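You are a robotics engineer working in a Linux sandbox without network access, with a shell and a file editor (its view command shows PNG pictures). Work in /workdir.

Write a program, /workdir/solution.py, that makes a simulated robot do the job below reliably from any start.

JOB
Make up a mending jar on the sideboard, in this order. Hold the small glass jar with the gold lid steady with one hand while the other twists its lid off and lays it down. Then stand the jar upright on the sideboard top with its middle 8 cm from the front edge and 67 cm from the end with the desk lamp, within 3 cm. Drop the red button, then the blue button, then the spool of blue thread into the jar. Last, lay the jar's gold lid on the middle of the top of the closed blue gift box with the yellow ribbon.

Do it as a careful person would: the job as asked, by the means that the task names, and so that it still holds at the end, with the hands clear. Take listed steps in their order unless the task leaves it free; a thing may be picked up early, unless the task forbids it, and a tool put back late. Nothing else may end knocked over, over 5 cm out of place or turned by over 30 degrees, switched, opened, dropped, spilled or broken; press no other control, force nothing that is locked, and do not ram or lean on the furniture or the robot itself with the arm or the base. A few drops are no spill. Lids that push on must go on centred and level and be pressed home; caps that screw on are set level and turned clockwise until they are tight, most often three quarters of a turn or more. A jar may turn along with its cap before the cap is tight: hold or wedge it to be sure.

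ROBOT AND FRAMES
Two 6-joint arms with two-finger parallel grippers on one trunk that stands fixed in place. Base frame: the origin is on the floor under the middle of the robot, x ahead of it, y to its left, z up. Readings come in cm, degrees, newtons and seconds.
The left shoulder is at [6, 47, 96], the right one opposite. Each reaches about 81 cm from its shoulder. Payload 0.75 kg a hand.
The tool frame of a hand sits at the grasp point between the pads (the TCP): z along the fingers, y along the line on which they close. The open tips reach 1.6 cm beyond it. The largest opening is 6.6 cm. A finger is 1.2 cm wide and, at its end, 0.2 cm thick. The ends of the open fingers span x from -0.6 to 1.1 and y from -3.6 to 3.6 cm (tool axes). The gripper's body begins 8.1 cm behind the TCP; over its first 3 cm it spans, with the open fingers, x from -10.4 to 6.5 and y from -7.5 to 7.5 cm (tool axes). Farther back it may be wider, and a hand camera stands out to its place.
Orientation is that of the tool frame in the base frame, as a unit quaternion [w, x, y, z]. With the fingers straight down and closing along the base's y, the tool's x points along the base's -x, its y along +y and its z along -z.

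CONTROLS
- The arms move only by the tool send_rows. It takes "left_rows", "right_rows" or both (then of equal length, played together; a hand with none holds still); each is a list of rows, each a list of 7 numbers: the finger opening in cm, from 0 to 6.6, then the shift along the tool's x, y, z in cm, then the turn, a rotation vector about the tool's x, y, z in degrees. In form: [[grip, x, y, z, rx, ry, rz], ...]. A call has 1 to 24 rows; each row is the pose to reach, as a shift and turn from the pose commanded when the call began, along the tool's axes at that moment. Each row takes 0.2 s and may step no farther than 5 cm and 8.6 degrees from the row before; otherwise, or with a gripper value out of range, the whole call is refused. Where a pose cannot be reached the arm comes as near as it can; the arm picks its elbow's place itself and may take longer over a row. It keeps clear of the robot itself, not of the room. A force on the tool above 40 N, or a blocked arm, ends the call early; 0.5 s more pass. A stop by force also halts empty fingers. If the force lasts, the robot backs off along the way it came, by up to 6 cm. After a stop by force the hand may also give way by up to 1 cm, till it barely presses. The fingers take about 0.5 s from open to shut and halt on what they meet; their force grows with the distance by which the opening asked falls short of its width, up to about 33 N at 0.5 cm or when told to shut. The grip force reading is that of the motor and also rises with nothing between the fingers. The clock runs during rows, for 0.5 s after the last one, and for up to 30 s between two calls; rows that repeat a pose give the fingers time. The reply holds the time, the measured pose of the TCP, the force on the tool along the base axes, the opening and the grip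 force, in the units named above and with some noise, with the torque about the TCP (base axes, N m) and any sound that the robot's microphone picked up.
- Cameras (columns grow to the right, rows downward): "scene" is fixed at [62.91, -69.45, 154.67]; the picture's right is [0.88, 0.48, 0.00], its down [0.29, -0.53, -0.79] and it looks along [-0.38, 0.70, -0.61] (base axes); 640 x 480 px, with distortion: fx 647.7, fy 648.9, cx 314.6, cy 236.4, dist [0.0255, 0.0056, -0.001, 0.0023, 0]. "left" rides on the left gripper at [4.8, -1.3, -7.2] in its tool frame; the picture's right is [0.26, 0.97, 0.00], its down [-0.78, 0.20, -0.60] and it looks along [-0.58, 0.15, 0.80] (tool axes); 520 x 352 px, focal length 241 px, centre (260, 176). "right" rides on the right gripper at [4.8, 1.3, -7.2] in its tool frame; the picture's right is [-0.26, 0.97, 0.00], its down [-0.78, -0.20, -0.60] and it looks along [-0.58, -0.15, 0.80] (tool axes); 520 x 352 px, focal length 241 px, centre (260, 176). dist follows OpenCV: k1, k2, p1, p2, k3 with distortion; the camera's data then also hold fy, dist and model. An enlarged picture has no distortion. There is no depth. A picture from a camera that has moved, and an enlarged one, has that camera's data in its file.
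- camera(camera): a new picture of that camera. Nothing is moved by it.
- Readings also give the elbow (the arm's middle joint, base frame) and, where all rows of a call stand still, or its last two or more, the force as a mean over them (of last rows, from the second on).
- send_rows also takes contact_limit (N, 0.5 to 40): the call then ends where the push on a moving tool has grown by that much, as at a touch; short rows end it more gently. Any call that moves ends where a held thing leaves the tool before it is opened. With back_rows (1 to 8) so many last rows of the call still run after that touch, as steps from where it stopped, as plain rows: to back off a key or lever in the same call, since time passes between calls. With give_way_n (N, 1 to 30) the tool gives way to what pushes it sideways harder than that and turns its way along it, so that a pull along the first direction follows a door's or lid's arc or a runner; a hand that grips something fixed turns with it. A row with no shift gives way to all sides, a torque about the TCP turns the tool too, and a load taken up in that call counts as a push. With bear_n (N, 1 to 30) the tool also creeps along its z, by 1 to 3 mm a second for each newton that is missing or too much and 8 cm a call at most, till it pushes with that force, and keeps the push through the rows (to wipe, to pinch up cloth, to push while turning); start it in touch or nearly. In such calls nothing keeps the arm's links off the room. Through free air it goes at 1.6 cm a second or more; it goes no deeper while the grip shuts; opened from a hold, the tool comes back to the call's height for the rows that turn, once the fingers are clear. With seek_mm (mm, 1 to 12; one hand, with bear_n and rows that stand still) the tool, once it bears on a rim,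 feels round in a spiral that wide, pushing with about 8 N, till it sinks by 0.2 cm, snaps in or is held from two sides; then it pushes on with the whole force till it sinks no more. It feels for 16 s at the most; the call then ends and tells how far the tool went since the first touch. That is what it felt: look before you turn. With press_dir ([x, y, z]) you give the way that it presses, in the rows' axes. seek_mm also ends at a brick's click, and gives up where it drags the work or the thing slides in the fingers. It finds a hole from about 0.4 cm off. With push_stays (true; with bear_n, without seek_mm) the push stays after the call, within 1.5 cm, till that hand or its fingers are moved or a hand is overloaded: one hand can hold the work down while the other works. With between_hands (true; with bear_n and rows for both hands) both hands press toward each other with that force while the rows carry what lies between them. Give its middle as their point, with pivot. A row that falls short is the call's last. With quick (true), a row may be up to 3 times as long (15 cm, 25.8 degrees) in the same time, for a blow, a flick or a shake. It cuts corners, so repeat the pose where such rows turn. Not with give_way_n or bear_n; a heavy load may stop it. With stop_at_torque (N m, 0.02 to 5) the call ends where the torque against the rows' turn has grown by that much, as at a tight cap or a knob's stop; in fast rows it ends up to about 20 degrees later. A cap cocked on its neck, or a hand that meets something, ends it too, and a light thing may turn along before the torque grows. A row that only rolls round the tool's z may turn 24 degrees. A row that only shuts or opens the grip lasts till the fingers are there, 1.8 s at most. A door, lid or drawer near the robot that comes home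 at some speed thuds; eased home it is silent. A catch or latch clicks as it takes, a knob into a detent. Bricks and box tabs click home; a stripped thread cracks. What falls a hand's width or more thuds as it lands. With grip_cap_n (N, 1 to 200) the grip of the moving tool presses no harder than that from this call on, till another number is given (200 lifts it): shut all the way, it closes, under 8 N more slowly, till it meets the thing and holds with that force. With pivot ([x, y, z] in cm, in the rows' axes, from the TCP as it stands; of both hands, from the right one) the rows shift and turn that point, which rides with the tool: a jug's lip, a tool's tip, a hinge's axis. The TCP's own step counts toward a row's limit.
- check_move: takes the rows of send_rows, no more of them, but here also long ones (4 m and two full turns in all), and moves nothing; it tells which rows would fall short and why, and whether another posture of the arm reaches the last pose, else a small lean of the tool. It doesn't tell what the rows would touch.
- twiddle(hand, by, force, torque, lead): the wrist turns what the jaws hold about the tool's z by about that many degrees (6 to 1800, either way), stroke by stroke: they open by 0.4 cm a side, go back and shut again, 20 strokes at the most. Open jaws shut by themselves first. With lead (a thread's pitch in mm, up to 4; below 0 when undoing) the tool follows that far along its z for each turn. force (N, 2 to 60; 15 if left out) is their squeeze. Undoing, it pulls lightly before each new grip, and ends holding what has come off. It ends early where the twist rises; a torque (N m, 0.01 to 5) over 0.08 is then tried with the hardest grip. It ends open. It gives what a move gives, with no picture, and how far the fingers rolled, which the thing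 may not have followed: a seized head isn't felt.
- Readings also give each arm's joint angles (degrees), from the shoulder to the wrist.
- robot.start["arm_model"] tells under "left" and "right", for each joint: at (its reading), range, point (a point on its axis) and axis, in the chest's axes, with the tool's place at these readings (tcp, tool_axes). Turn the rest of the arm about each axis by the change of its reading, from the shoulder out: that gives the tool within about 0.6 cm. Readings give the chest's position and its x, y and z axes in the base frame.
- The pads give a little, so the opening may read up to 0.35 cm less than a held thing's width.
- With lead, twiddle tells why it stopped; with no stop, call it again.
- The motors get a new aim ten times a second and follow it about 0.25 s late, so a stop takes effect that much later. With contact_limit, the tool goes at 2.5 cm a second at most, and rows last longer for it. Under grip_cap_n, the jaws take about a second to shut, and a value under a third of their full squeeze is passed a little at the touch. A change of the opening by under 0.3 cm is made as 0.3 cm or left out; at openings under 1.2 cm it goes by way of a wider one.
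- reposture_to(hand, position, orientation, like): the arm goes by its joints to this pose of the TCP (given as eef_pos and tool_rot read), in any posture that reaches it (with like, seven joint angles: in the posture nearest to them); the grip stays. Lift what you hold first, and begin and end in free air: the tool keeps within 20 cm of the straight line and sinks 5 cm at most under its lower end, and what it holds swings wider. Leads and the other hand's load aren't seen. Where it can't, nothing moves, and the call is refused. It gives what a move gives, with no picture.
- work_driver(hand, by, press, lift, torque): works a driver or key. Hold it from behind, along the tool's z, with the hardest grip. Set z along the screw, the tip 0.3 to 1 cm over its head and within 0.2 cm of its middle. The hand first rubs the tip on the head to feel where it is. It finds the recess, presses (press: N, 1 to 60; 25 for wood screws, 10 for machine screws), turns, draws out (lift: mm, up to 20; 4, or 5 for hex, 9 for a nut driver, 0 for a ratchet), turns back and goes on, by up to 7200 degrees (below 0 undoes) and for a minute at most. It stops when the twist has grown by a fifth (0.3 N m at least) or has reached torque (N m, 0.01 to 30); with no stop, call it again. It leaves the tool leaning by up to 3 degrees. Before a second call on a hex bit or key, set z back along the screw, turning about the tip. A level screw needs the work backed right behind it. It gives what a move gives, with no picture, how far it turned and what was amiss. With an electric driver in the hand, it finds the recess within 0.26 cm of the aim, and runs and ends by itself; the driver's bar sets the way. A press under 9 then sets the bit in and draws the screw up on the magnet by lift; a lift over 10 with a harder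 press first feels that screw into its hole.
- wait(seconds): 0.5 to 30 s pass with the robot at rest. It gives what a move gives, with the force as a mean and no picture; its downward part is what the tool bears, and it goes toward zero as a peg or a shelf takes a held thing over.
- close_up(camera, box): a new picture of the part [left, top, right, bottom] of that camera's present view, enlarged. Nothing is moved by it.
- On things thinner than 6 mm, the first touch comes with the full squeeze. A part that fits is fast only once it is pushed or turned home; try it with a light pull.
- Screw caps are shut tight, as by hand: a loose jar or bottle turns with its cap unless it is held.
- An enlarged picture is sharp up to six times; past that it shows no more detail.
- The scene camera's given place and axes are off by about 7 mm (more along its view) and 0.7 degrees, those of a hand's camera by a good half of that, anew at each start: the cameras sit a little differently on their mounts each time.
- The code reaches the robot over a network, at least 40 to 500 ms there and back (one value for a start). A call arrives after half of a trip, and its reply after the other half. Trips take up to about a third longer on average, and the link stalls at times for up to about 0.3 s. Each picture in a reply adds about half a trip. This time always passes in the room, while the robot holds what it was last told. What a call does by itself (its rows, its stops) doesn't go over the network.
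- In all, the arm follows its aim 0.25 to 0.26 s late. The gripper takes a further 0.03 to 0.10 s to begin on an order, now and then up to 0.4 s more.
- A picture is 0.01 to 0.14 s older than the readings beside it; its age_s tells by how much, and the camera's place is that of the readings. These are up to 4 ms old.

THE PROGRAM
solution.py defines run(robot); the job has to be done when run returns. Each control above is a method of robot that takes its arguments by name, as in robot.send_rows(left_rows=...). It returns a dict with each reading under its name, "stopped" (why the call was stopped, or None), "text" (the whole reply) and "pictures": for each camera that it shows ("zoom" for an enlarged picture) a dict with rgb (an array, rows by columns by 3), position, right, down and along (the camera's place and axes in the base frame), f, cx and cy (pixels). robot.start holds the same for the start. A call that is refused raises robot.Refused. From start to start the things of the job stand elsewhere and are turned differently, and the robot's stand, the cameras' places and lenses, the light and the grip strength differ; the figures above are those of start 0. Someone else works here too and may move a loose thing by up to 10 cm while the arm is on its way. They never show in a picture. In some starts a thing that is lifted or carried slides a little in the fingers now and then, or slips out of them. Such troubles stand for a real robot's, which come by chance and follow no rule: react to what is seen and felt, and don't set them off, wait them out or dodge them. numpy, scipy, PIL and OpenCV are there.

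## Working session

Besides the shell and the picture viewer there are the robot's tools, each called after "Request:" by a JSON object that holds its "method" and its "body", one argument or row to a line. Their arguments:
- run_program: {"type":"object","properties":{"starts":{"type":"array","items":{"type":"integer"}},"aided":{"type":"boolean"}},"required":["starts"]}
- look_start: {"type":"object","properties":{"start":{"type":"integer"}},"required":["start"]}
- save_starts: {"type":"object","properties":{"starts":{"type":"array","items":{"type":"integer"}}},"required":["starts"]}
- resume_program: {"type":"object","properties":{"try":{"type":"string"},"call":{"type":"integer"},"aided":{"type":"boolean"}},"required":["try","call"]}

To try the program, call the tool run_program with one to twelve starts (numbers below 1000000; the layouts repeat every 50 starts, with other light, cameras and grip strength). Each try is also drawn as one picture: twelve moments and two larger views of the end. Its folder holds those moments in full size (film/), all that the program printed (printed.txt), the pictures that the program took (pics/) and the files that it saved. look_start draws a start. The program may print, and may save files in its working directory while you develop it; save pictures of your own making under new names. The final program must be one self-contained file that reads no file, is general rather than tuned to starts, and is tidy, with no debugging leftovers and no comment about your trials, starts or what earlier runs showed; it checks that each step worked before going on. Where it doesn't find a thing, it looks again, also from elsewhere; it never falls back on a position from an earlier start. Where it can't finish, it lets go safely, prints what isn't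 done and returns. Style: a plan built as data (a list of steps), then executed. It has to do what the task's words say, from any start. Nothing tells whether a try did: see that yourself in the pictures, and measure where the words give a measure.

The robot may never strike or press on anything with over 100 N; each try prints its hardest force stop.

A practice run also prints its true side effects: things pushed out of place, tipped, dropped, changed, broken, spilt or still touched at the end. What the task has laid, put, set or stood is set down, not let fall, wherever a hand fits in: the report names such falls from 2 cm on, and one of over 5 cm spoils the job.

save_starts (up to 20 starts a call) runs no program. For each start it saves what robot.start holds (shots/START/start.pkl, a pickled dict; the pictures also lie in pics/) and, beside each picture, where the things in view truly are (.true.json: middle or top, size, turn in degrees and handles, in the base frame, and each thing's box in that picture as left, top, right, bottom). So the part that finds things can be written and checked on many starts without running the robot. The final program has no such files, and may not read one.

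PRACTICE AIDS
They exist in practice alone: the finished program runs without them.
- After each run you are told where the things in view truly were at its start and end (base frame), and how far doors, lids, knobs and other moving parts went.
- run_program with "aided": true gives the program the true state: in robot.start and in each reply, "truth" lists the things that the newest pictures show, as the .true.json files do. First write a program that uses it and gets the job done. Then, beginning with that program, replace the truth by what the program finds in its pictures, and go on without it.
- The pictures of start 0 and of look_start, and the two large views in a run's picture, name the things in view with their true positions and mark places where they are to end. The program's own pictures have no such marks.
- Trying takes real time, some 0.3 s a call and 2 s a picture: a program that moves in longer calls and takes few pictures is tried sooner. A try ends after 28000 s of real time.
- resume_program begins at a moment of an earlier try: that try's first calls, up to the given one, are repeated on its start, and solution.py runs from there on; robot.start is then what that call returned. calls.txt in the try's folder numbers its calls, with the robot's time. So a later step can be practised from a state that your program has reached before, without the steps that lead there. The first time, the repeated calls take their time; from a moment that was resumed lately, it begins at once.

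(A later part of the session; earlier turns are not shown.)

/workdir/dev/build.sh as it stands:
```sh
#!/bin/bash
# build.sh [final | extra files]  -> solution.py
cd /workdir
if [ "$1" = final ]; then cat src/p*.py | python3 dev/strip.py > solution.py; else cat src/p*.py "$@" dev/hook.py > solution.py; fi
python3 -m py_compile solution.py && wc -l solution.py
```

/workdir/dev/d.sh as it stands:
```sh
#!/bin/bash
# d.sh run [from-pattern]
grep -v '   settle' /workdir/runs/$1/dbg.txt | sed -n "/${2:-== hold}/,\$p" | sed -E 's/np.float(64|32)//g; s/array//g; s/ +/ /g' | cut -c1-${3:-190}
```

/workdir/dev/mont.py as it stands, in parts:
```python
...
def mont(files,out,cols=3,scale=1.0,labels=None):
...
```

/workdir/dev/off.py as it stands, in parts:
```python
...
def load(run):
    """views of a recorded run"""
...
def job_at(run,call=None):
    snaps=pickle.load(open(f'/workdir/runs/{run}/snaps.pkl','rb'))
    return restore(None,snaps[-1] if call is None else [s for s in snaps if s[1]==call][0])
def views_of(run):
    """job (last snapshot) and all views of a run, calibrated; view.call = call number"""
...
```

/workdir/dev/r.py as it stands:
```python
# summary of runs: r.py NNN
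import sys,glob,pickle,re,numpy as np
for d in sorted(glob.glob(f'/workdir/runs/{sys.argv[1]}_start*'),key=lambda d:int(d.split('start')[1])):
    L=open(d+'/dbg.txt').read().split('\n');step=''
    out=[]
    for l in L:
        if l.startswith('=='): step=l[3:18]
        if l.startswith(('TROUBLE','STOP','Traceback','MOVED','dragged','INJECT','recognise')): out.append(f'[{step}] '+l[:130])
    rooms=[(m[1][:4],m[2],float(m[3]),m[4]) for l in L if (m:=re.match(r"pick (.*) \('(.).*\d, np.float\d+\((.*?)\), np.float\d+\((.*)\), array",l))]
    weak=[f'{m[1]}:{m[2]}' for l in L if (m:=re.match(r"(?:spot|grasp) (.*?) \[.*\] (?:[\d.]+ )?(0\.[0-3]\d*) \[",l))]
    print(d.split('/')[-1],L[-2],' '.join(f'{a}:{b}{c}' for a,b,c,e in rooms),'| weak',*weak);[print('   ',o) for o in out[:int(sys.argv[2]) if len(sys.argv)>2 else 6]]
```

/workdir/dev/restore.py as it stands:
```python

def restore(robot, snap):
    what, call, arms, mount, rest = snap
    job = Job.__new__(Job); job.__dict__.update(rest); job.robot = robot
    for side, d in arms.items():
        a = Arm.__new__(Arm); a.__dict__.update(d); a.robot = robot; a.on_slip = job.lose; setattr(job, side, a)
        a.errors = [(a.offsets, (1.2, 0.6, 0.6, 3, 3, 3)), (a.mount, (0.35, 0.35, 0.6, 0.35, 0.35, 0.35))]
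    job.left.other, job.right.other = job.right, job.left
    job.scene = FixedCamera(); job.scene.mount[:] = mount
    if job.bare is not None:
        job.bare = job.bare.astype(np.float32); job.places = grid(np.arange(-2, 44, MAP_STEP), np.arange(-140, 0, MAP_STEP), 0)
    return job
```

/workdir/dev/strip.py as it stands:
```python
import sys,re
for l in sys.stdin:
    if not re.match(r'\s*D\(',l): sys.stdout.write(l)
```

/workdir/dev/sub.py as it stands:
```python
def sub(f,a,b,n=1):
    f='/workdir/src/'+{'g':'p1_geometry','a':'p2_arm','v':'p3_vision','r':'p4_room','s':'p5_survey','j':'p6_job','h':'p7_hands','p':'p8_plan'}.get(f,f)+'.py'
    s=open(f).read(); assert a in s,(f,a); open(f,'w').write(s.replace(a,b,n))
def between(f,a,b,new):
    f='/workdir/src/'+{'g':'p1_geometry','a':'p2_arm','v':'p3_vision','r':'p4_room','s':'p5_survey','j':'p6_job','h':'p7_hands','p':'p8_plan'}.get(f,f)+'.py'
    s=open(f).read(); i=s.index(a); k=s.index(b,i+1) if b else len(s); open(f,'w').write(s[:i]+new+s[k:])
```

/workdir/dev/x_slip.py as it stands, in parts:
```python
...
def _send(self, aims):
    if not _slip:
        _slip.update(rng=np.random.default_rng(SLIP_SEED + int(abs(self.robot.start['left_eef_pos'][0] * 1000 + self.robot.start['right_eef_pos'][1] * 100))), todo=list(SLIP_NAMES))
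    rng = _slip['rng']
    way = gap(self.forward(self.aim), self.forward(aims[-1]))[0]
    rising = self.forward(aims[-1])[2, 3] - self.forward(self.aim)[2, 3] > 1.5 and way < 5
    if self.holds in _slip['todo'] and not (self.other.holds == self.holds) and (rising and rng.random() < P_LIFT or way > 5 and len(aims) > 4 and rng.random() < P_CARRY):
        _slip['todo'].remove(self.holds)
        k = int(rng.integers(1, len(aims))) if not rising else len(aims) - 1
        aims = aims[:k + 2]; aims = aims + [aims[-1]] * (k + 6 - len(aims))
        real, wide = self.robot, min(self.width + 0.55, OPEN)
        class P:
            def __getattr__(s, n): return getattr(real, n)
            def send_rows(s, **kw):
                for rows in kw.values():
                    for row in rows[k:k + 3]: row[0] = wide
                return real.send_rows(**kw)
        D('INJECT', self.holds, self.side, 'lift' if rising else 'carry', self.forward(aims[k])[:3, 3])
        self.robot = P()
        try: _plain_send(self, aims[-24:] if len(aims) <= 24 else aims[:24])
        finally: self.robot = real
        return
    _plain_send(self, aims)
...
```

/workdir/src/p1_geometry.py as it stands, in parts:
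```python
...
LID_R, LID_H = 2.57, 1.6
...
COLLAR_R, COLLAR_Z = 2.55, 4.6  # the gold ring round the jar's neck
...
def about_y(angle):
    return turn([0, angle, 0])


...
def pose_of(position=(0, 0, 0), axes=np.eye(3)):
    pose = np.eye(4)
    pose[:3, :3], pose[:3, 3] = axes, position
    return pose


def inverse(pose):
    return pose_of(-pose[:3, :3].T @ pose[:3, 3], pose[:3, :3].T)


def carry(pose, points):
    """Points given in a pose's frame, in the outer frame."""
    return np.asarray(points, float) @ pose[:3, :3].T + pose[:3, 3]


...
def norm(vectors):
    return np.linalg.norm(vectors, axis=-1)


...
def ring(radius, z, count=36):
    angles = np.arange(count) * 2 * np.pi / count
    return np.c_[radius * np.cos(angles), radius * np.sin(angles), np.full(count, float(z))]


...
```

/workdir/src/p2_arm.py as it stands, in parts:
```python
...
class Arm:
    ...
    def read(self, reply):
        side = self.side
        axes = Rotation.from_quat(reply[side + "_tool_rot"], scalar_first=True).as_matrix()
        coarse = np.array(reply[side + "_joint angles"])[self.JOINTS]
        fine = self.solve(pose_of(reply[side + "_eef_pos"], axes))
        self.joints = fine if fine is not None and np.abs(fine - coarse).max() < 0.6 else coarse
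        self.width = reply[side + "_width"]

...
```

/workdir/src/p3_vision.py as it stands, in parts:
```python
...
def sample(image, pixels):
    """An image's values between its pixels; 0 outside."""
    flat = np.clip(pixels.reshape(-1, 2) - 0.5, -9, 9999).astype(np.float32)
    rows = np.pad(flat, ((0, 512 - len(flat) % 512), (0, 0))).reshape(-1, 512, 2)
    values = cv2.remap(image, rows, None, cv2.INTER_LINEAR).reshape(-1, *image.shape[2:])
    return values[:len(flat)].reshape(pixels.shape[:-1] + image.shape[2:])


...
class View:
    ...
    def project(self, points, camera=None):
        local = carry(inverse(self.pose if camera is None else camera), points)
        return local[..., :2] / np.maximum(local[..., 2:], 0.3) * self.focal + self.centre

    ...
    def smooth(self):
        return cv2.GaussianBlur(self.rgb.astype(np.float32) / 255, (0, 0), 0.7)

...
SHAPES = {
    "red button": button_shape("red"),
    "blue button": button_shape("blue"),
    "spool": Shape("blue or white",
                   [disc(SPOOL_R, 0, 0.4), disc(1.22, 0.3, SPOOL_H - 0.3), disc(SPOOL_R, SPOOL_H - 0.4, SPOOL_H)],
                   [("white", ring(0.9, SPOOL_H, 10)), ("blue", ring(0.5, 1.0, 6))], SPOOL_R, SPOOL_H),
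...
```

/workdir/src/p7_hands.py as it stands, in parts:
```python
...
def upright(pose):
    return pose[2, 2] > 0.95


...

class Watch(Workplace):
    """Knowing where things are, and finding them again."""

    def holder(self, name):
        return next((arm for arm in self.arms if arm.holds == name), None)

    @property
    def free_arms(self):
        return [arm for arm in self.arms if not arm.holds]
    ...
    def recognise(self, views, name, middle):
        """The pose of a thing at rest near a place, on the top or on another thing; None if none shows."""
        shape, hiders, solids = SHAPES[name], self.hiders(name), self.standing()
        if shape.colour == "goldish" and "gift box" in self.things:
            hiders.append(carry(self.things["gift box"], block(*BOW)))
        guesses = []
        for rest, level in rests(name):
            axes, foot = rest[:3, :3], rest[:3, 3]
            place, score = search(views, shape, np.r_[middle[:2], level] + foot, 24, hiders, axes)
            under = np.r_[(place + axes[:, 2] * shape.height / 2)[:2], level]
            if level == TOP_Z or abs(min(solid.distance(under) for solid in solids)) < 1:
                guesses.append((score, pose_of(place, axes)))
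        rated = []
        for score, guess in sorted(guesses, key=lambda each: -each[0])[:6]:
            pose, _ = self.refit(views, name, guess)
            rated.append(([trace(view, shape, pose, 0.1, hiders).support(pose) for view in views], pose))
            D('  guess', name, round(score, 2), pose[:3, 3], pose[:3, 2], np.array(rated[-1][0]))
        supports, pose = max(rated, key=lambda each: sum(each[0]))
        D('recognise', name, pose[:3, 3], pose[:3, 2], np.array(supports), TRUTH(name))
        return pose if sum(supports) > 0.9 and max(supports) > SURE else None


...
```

```bash
cd /workdir; python3 dev/r.py 030 5 | cut -c1-210; for s in 102 115; do dev/d.sh 030_start$s '== hold' 170 | grep -v guess | sed -n 1,19p; python3 - $s <<'E'
import pickle,sys
st,log=pickle.load(open(f'/workdir/runs/030_start{sys.argv[1]}/rec.pkl','rb'))
on=False;n0=0
for i,(n,kw,r) in enumerate(log,1):
    if 'left_eef_pos' in r:
        if r['left_width']<6 and r['left_width']>5: on=True
        if on and n0<7: n0+=1;print(i,n,len(kw.get('left_rows',[])),r['time_s'],r['left_eef_pos'],r['left_width'],r['left_gripper_force'],r['stopped'],r['text'][-90:] if 'heard' in r['text'] or 'sound' in r['text'] else '')
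E
done
```

```text
030_start102 cpu 106 calls 72 clos:l1.5 | weak
    [hold the jar st] STOP 57 send_rows stopped in row 9 (left hand): the held thing left the tool; the commanded pose is now the measured one
    [hold the jar st] TROUBLE the closed jar has slipped out of the fingers 58
    [hold the jar st] recognise closed jar [40.67  3.44 82.8 ] [1.   0.09 0.  ] [0.43 0.82 0.69 0.64] [([43.9, 3.9], 79.1, 90)]
    [hold the jar st] TROUBLE no hand can get at the closed jar 71
    [hold the jar st] TROUBLE no hand can get at the closed jar 71
030_start103 cpu 35 calls 289 clos:l1.5 jar:r1.3 red :r0.4 blue:r1.6 spoo:r1.6 lid:r1.8 lid:l1.9 | weak
030_start106 cpu 36 calls 286 clos:l1.9 jar:r1.2 red :r1.3 blue:r1.4 spoo:r5.0 lid:r2.1 lid:l1.8 | weak
030_start107 cpu 43 calls 285 blue:r2.1 clos:l1.5 jar:r1.1 red :r1.3 blue:l1.6 spoo:r3.4 lid:r2.0 | weak lid:0.32
030_start108 cpu 46 calls 290 red :r1.6 clos:l1.6 jar:r1.3 red :l2.1 blue:r1.6 spoo:r1.8 lid:r2.3 | weak lid:0.28
030_start109 cpu 37 calls 303 clos:l1.6 jar:r1.5 red :l1.2 blue:r2.6 spoo:l1.6 lid:r3.2 lid:l1.6 | weak lid:0.33
030_start113 cpu 49 calls 265 clos:l1.6 jar:r1.3 red :l1.6 blue:r1.7 spoo:r2.8 lid:r2.4 | weak red button:0.33 lid:0.35
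    [drop the red bu] dragged [1.63 8.31 0.55] [1.83 8.69 0.  ] 1.604821222220523 [-0.39  0.57 -0.73]
030_start114 cpu 138 calls 523 clos:l1.6 jar:r1.3 red :l1.8 blue:r4.7 spoo:r2.3 lid:r3.5 lid:l2.0 | weak red button:0.26 red button:0.32 red button:0.29 red button:0.35 red button:0.32 red button:0.37 red butto
    [drop the red bu] dragged [-0.47 12.03 -0.08] [-0.08 12.53  0.  ] 0.3333643695594075 [ 0.51 -0.61 -0.61]
    [drop the red bu] dragged [ 1.4  11.42  0.07] [ 2.02 12.38  0.  ] 1.099238230342092 [-0.43  0.6  -0.67]
    [drop the red bu] TROUBLE the left hand finds no free way 173
    [drop the red bu] dragged [-0.53 10.31  0.1 ] [ 0.02 11.17  0.  ] 0.6270646494640486 [ 0.53 -0.57 -0.63]
    [drop the red bu] dragged [ 1.95 11.75 -0.01] [ 2.28 12.21  0.  ] 1.1194656482259662 [-0.47  0.6  -0.65]
030_start115 cpu 46 calls 327 clos:l1.6 clos:l0.5 jar:r1.3 red :l1.7 blue:l2.4 spoo:r2.5 lid:r1.6 lid:l1.7 | weak
    [hold the jar st] STOP 62 send_rows stopped in row 8 (left hand): the held thing left the tool; the commanded pose is now the measured one
    [hold the jar st] TROUBLE the closed jar has slipped out of the fingers 63
    [hold the jar st] recognise closed jar [41.99 10.42 82.8 ] [ 0.16 -0.99  0.  ] [0.63 0.75 0.57 0.81] [([42.3, 7.2], 79.5, 90)]
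030_start116 cpu 46 calls 313 red :r1.9 clos:l1.5 jar:r1.3 red :r1.6 blue:r3.3 spoo:r3.5 lid:r1.8 lid:l1.6 | weak closed jar:0.38
030_start117 cpu 39 calls 278 clos:l1.7 jar:r1.3 red :r2.0 blue:r1.6 spoo:r5.0 lid:r2.2 lid:l1.9 | weak
030_start119 cpu 41 calls 323 blue:r2.0 clos:l1.8 jar:r1.2 red :r1.3 blue:r4.1 spoo:l2.1 lid:r1.8 lid:l1.7 | weak
== hold the jar steady 42
pick closed jar ('left', ([39.56, 12.94, 94.58]), (85.0), 6.6, (1.5), (1.02), ([-0.68, 0. , 0.74]))
travel left [34.83 12.94 99.74] 1 -0.0 1.4 [ 75. 17. 119. -97. 76. -44.]
spot closed jar [39.84 12.91 92.31] [-0.2 -0.03 0.1 ] 0.93 [([40.0, 13.0], 92.3, 0)]
spot closed jar [39.84 12.93 92.26] [ 0. 0.03 -0.05] 0.93 [([40.0, 13.0], 92.3, 0)]
width 5.46 [ 0.06 -0.13 -0.1 ]
lift [0. 0. 2.] [0. 0. 0. 0.]
grasp closed jar [-0.02 0.02 0.02] 0.1 0.93 [39.85 12.86 94.15] [([40.0, 13.0], 94.2, 0)]
release closed jar (([35.32, -9.31, 95.34]), (1.6), (0.58), ([-0.86, 0.5 , 0.09]))
travel left [35.32 -9.31 95.34] 3 0.0 1.0 [ 75. 40. 87. -117. 52. -46.]
STOP 57 send_rows stopped in row 9 (left hand): the held thing left the tool; the commanded pose is now the measured one
TROUBLE the closed jar has slipped out of the fingers 58
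== hold the jar steady 58
travel left [ 16.32 32.27 114.02] 1 2.3 4.0 [ 55. -31. 103. 0. 108. 0.]
travel right [ 31.5 -7.24 106. ] 1 2.5 4.2 [ 57. 24. 57. -0. 100. 2.]
travel right [ 35.4 -18.85 106. ] 1 2.5 4.2 [ 36. 1. 91. 17. 76. -57.]
travel right [ 27.2 -2.24 106. ] 1 2.5 4.2 [ 68. 24. 57. -8. 93. 111.]
recognise closed jar [40.67 3.44 82.8 ] [1. 0.09 0. ] [0.43 0.82 0.69 0.64] [([43.9, 3.9], 79.1, 90)]
TROUBLE no hand can get at the closed jar 71
53 send_rows 2 118.5 [39.4, 12.96, 94.44] 5.46 32.8 None 
54 send_rows 4 120.1 [39.38, 13.11, 96.37] 5.46 33.0 None 
55 wait 0 121.4 [39.37, 13.14, 96.39] 5.46 33.5 None 
57 send_rows 14 125.2 [36.65, -1.38, 96.96] 0.0 25.7 stopped in row 9 (left hand): the held thing left the tool; the commanded pose is now the measured one ow 9 (left hand): the held thing left the tool; the commanded pose is now the measured one
58 wait 0 127.1 [36.65, -1.38, 96.97] 0.0 25.8 None 
59 send_rows 24 132.7 [26.75, 29.15, 110.76] 0.0 26.0 None 
60 send_rows 10 135.5 [16.09, 32.52, 114.18] 0.0 25.7 None 
== hold the jar steady 42
pick closed jar ('left', ([39.8 , 18.06, 94.62]), (85.0), 6.6, (1.6), (1.21), ([-0.68, 0. , 0.74]))
travel left [35.07 18.06 99.78] 1 0.0 1.4 [ 72. 10. 130. -100. 75. -39.]
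spot closed jar [40.03 17.97 92.34] [-0.25 -0.08 0.09] 0.92 [([40.0, 18.0], 92.3, 0)]
spot closed jar [40.05 17.96 92.3 ] [ 0.02 -0.01 -0.04] 0.92 [([40.0, 18.0], 92.3, 0)]
width 5.49 [ 0.05 -0.08 0.03]
lift [0. 0. 2.] [0. 0. 0. 0.]
grasp closed jar [-0.03 -0.01 0.04] 0.1 0.9 [40.06 18.04 93.88] [([40.0, 18.0], 93.9, 1)]
release closed jar (([35.57, -9.97, 95.39]), (1.6), (0.75), ([-0.94, 0.34, 0.09]))
travel left [35.57 -9.97 95.39] 3 0.0 0.8 [ 78. 46. 75. -103. 60. -57.]
STOP 62 send_rows stopped in row 8 (left hand): the held thing left the tool; the commanded pose is now the measured one
TROUBLE the closed jar has slipped out of the fingers 63
== hold the jar steady 63
travel left [ 16.31 32.26 114.02] 1 2.5 4.2 [ 55. -31. 103. -0. 108. -0.]
travel left [ 33.4 9.43 106. ] 1 2.5 4.2 [54. 22. 59. -0. 98. 2.]
travel left [ 35.4 22.8 106. ] 1 2.5 4.2 [ 31. -4. 97. 17. 76. -59.]
travel left [ 29.62 3.45 106. ] 1 2.5 4.2 [ 65. 24. 57. -8. 93. 112.]
recognise closed jar [41.99 10.42 82.8 ] [ 0.16 -0.99 0. ] [0.63 0.75 0.57 0.81] [([42.3, 7.2], 79.5, 90)]
pick closed jar ('left', ([42.21, 8.05, 83.25]), (21.0), 6.6, (0.5), (1.82), ([-0.32, -0.14, 0.94]))
58 send_rows 2 121.3 [39.51, 17.59, 95.08] 5.49 33.3 None 
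59 send_rows 3 122.8 [39.52, 17.74, 96.67] 5.49 32.7 None 
60 wait 0 124.1 [39.51, 17.78, 96.66] 5.49 33.4 None 
62 send_rows 17 127.6 [37.57, 5.64, 97.37] 0.0 25.9 stopped in row 8 (left hand): the held thing left the tool; the commanded pose is now the measured one ow 8 (left hand): the held thing left the tool; the commanded pose is now the measured one
63 wait 0 129.3 [37.57, 5.64, 97.37] 0.0 25.6 None 
64 send_rows 24 135.0 [20.49, 27.29, 110.99] 0.0 26.3 None 
65 send_rows 6 137.1 [16.08, 32.88, 114.24] 0.0 26.3 None 
```

```bash
cd /workdir; cat > /tmp/t.py <<'E'
exec(open('/workdir/dev/off.py').read())
def D(*a): pass
ims=[];keep=[]
for run,c in (('030_start102',58),('030_start115',63),('028_start101',93)):
    job,views=views_of(run)
    j2=job_at(run,c); job.things=j2.things; job.left.holds=None; job.right.holds=None
    vs=[v for v in views if v.call>c][:4]
    r=job.recognise(vs,'closed jar',job.things['gift box'][:3,3]-[0,6,0]); print(r[:3,3],r[:3,2])
    keep.append((vs,r))
    for v in vs:
        u=v.project(carry(r,[0,0,4.5])); h=55
        im=cv2.getRectSubPix(v.rgb[...,::-1].copy(),(2*h,2*h),tuple(map(float,u)))
        ims.append(cv2.resize(im,None,fx=2.3,fy=2.3,interpolation=cv2.INTER_CUBIC))
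mont(ims,'/workdir/dev/m1.png',4,1.0)
E
python3 /tmp/t.py 2>&1 | cut -c1-150
```

```text
[40.67  3.45 82.8 ] [1.   0.08 0.  ]
[41.99 10.42 82.8 ] [ 0.16 -0.99  0.  ]
[43.43 13.11 92.7 ] [-1.    0.04  0.  ]
```

View /workdir/dev/m1.png

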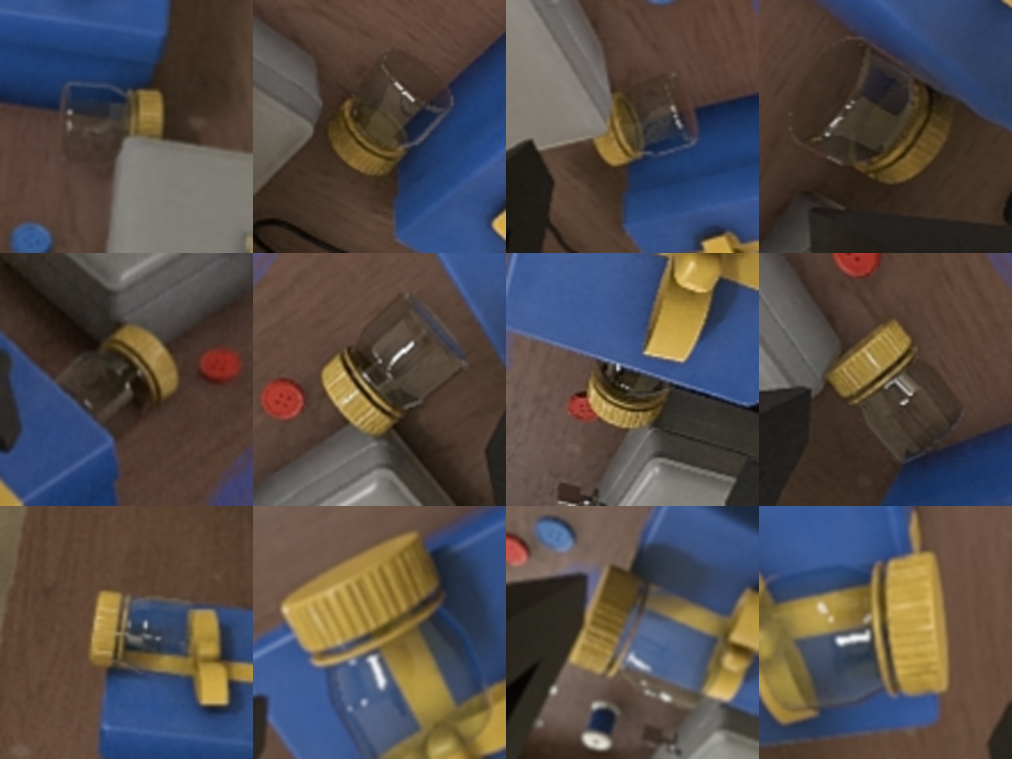

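```bash
cd /workdir; cat > /tmp/e.py <<'E'
import sys; sys.path.insert(0,'dev')
from sub import *
sub('h','''class Watch(Workplace):''','''def right_way_round(views, jar):
    """The pose of a lying closed jar, end for end if the dark gap under its lid is on the other side."""
    band = np.concatenate([ring(LID_R, COLLAR_Z + rise) for rise in (0.3, 0.45)])

    def light(pose):
        total = 0.0
        for view in views:
            camera = carry(inverse(pose), view.pose[:3, 3])
            facing = band[band[:, :2] @ camera[:2] > 0.6 * LID_R * norm(camera[:2])]
            total += sample(view.smooth[..., 0], view.project(carry(pose, facing))).mean()
        D('   light', round(total, 2))
        return total

    return min(jar, jar @ pose_of(2 * SHAPES["closed jar"].middle, about_y(180)), key=light)


class Watch(Workplace):''')
sub('h','''        D('recognise', name''','''        if name == "closed jar" and not upright(pose):
            pose = right_way_round(views, pose)
        D('recognise', name''')
E
python3 /tmp/e.py; sed -i 's/^def D(\*a): pass/def D(*a): a[0]=="   light" and print(*a)/' /tmp/t.py; python3 /tmp/t.py 2>&1 | cut -c1-150
python3 - <<'E'
s=open('/workdir/dev/x_slip.py').read()
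s=s.replace("k = int(rng.integers(1, len(aims))) if not rising","k = int(rng.integers(*globals().get('SLIP_ROWS', (1, len(aims))))) if not rising").replace("aims = aims[:k + 2];","aims = aims[:k + 3];")
open('/workdir/dev/x_slip.py','w').write(s)
E
cat > dev/x_a.py <<'E'

SLIP_SEED, SLIP_NAMES, P_LIFT, P_CARRY, SLIP_ROWS = 2, ("closed jar",), 0.0, 1.0, (2, 9)
PLAN = [PLAN[0], PLAN[2]]
ATTEMPTS = 3
E
dev/build.sh dev/x_a.py dev/x_slip.py
```

```text
   light 1.5
   light 1.86
[40.67  3.45 82.8 ] [1.   0.08 0.  ]
   light 1.53
   light 2.51
[41.99 10.42 82.8 ] [ 0.16 -0.99  0.  ]
   light 1.59
   light 2.61
[43.43 13.11 92.7 ] [-1.    0.04  0.  ]
1985 solution.py
```

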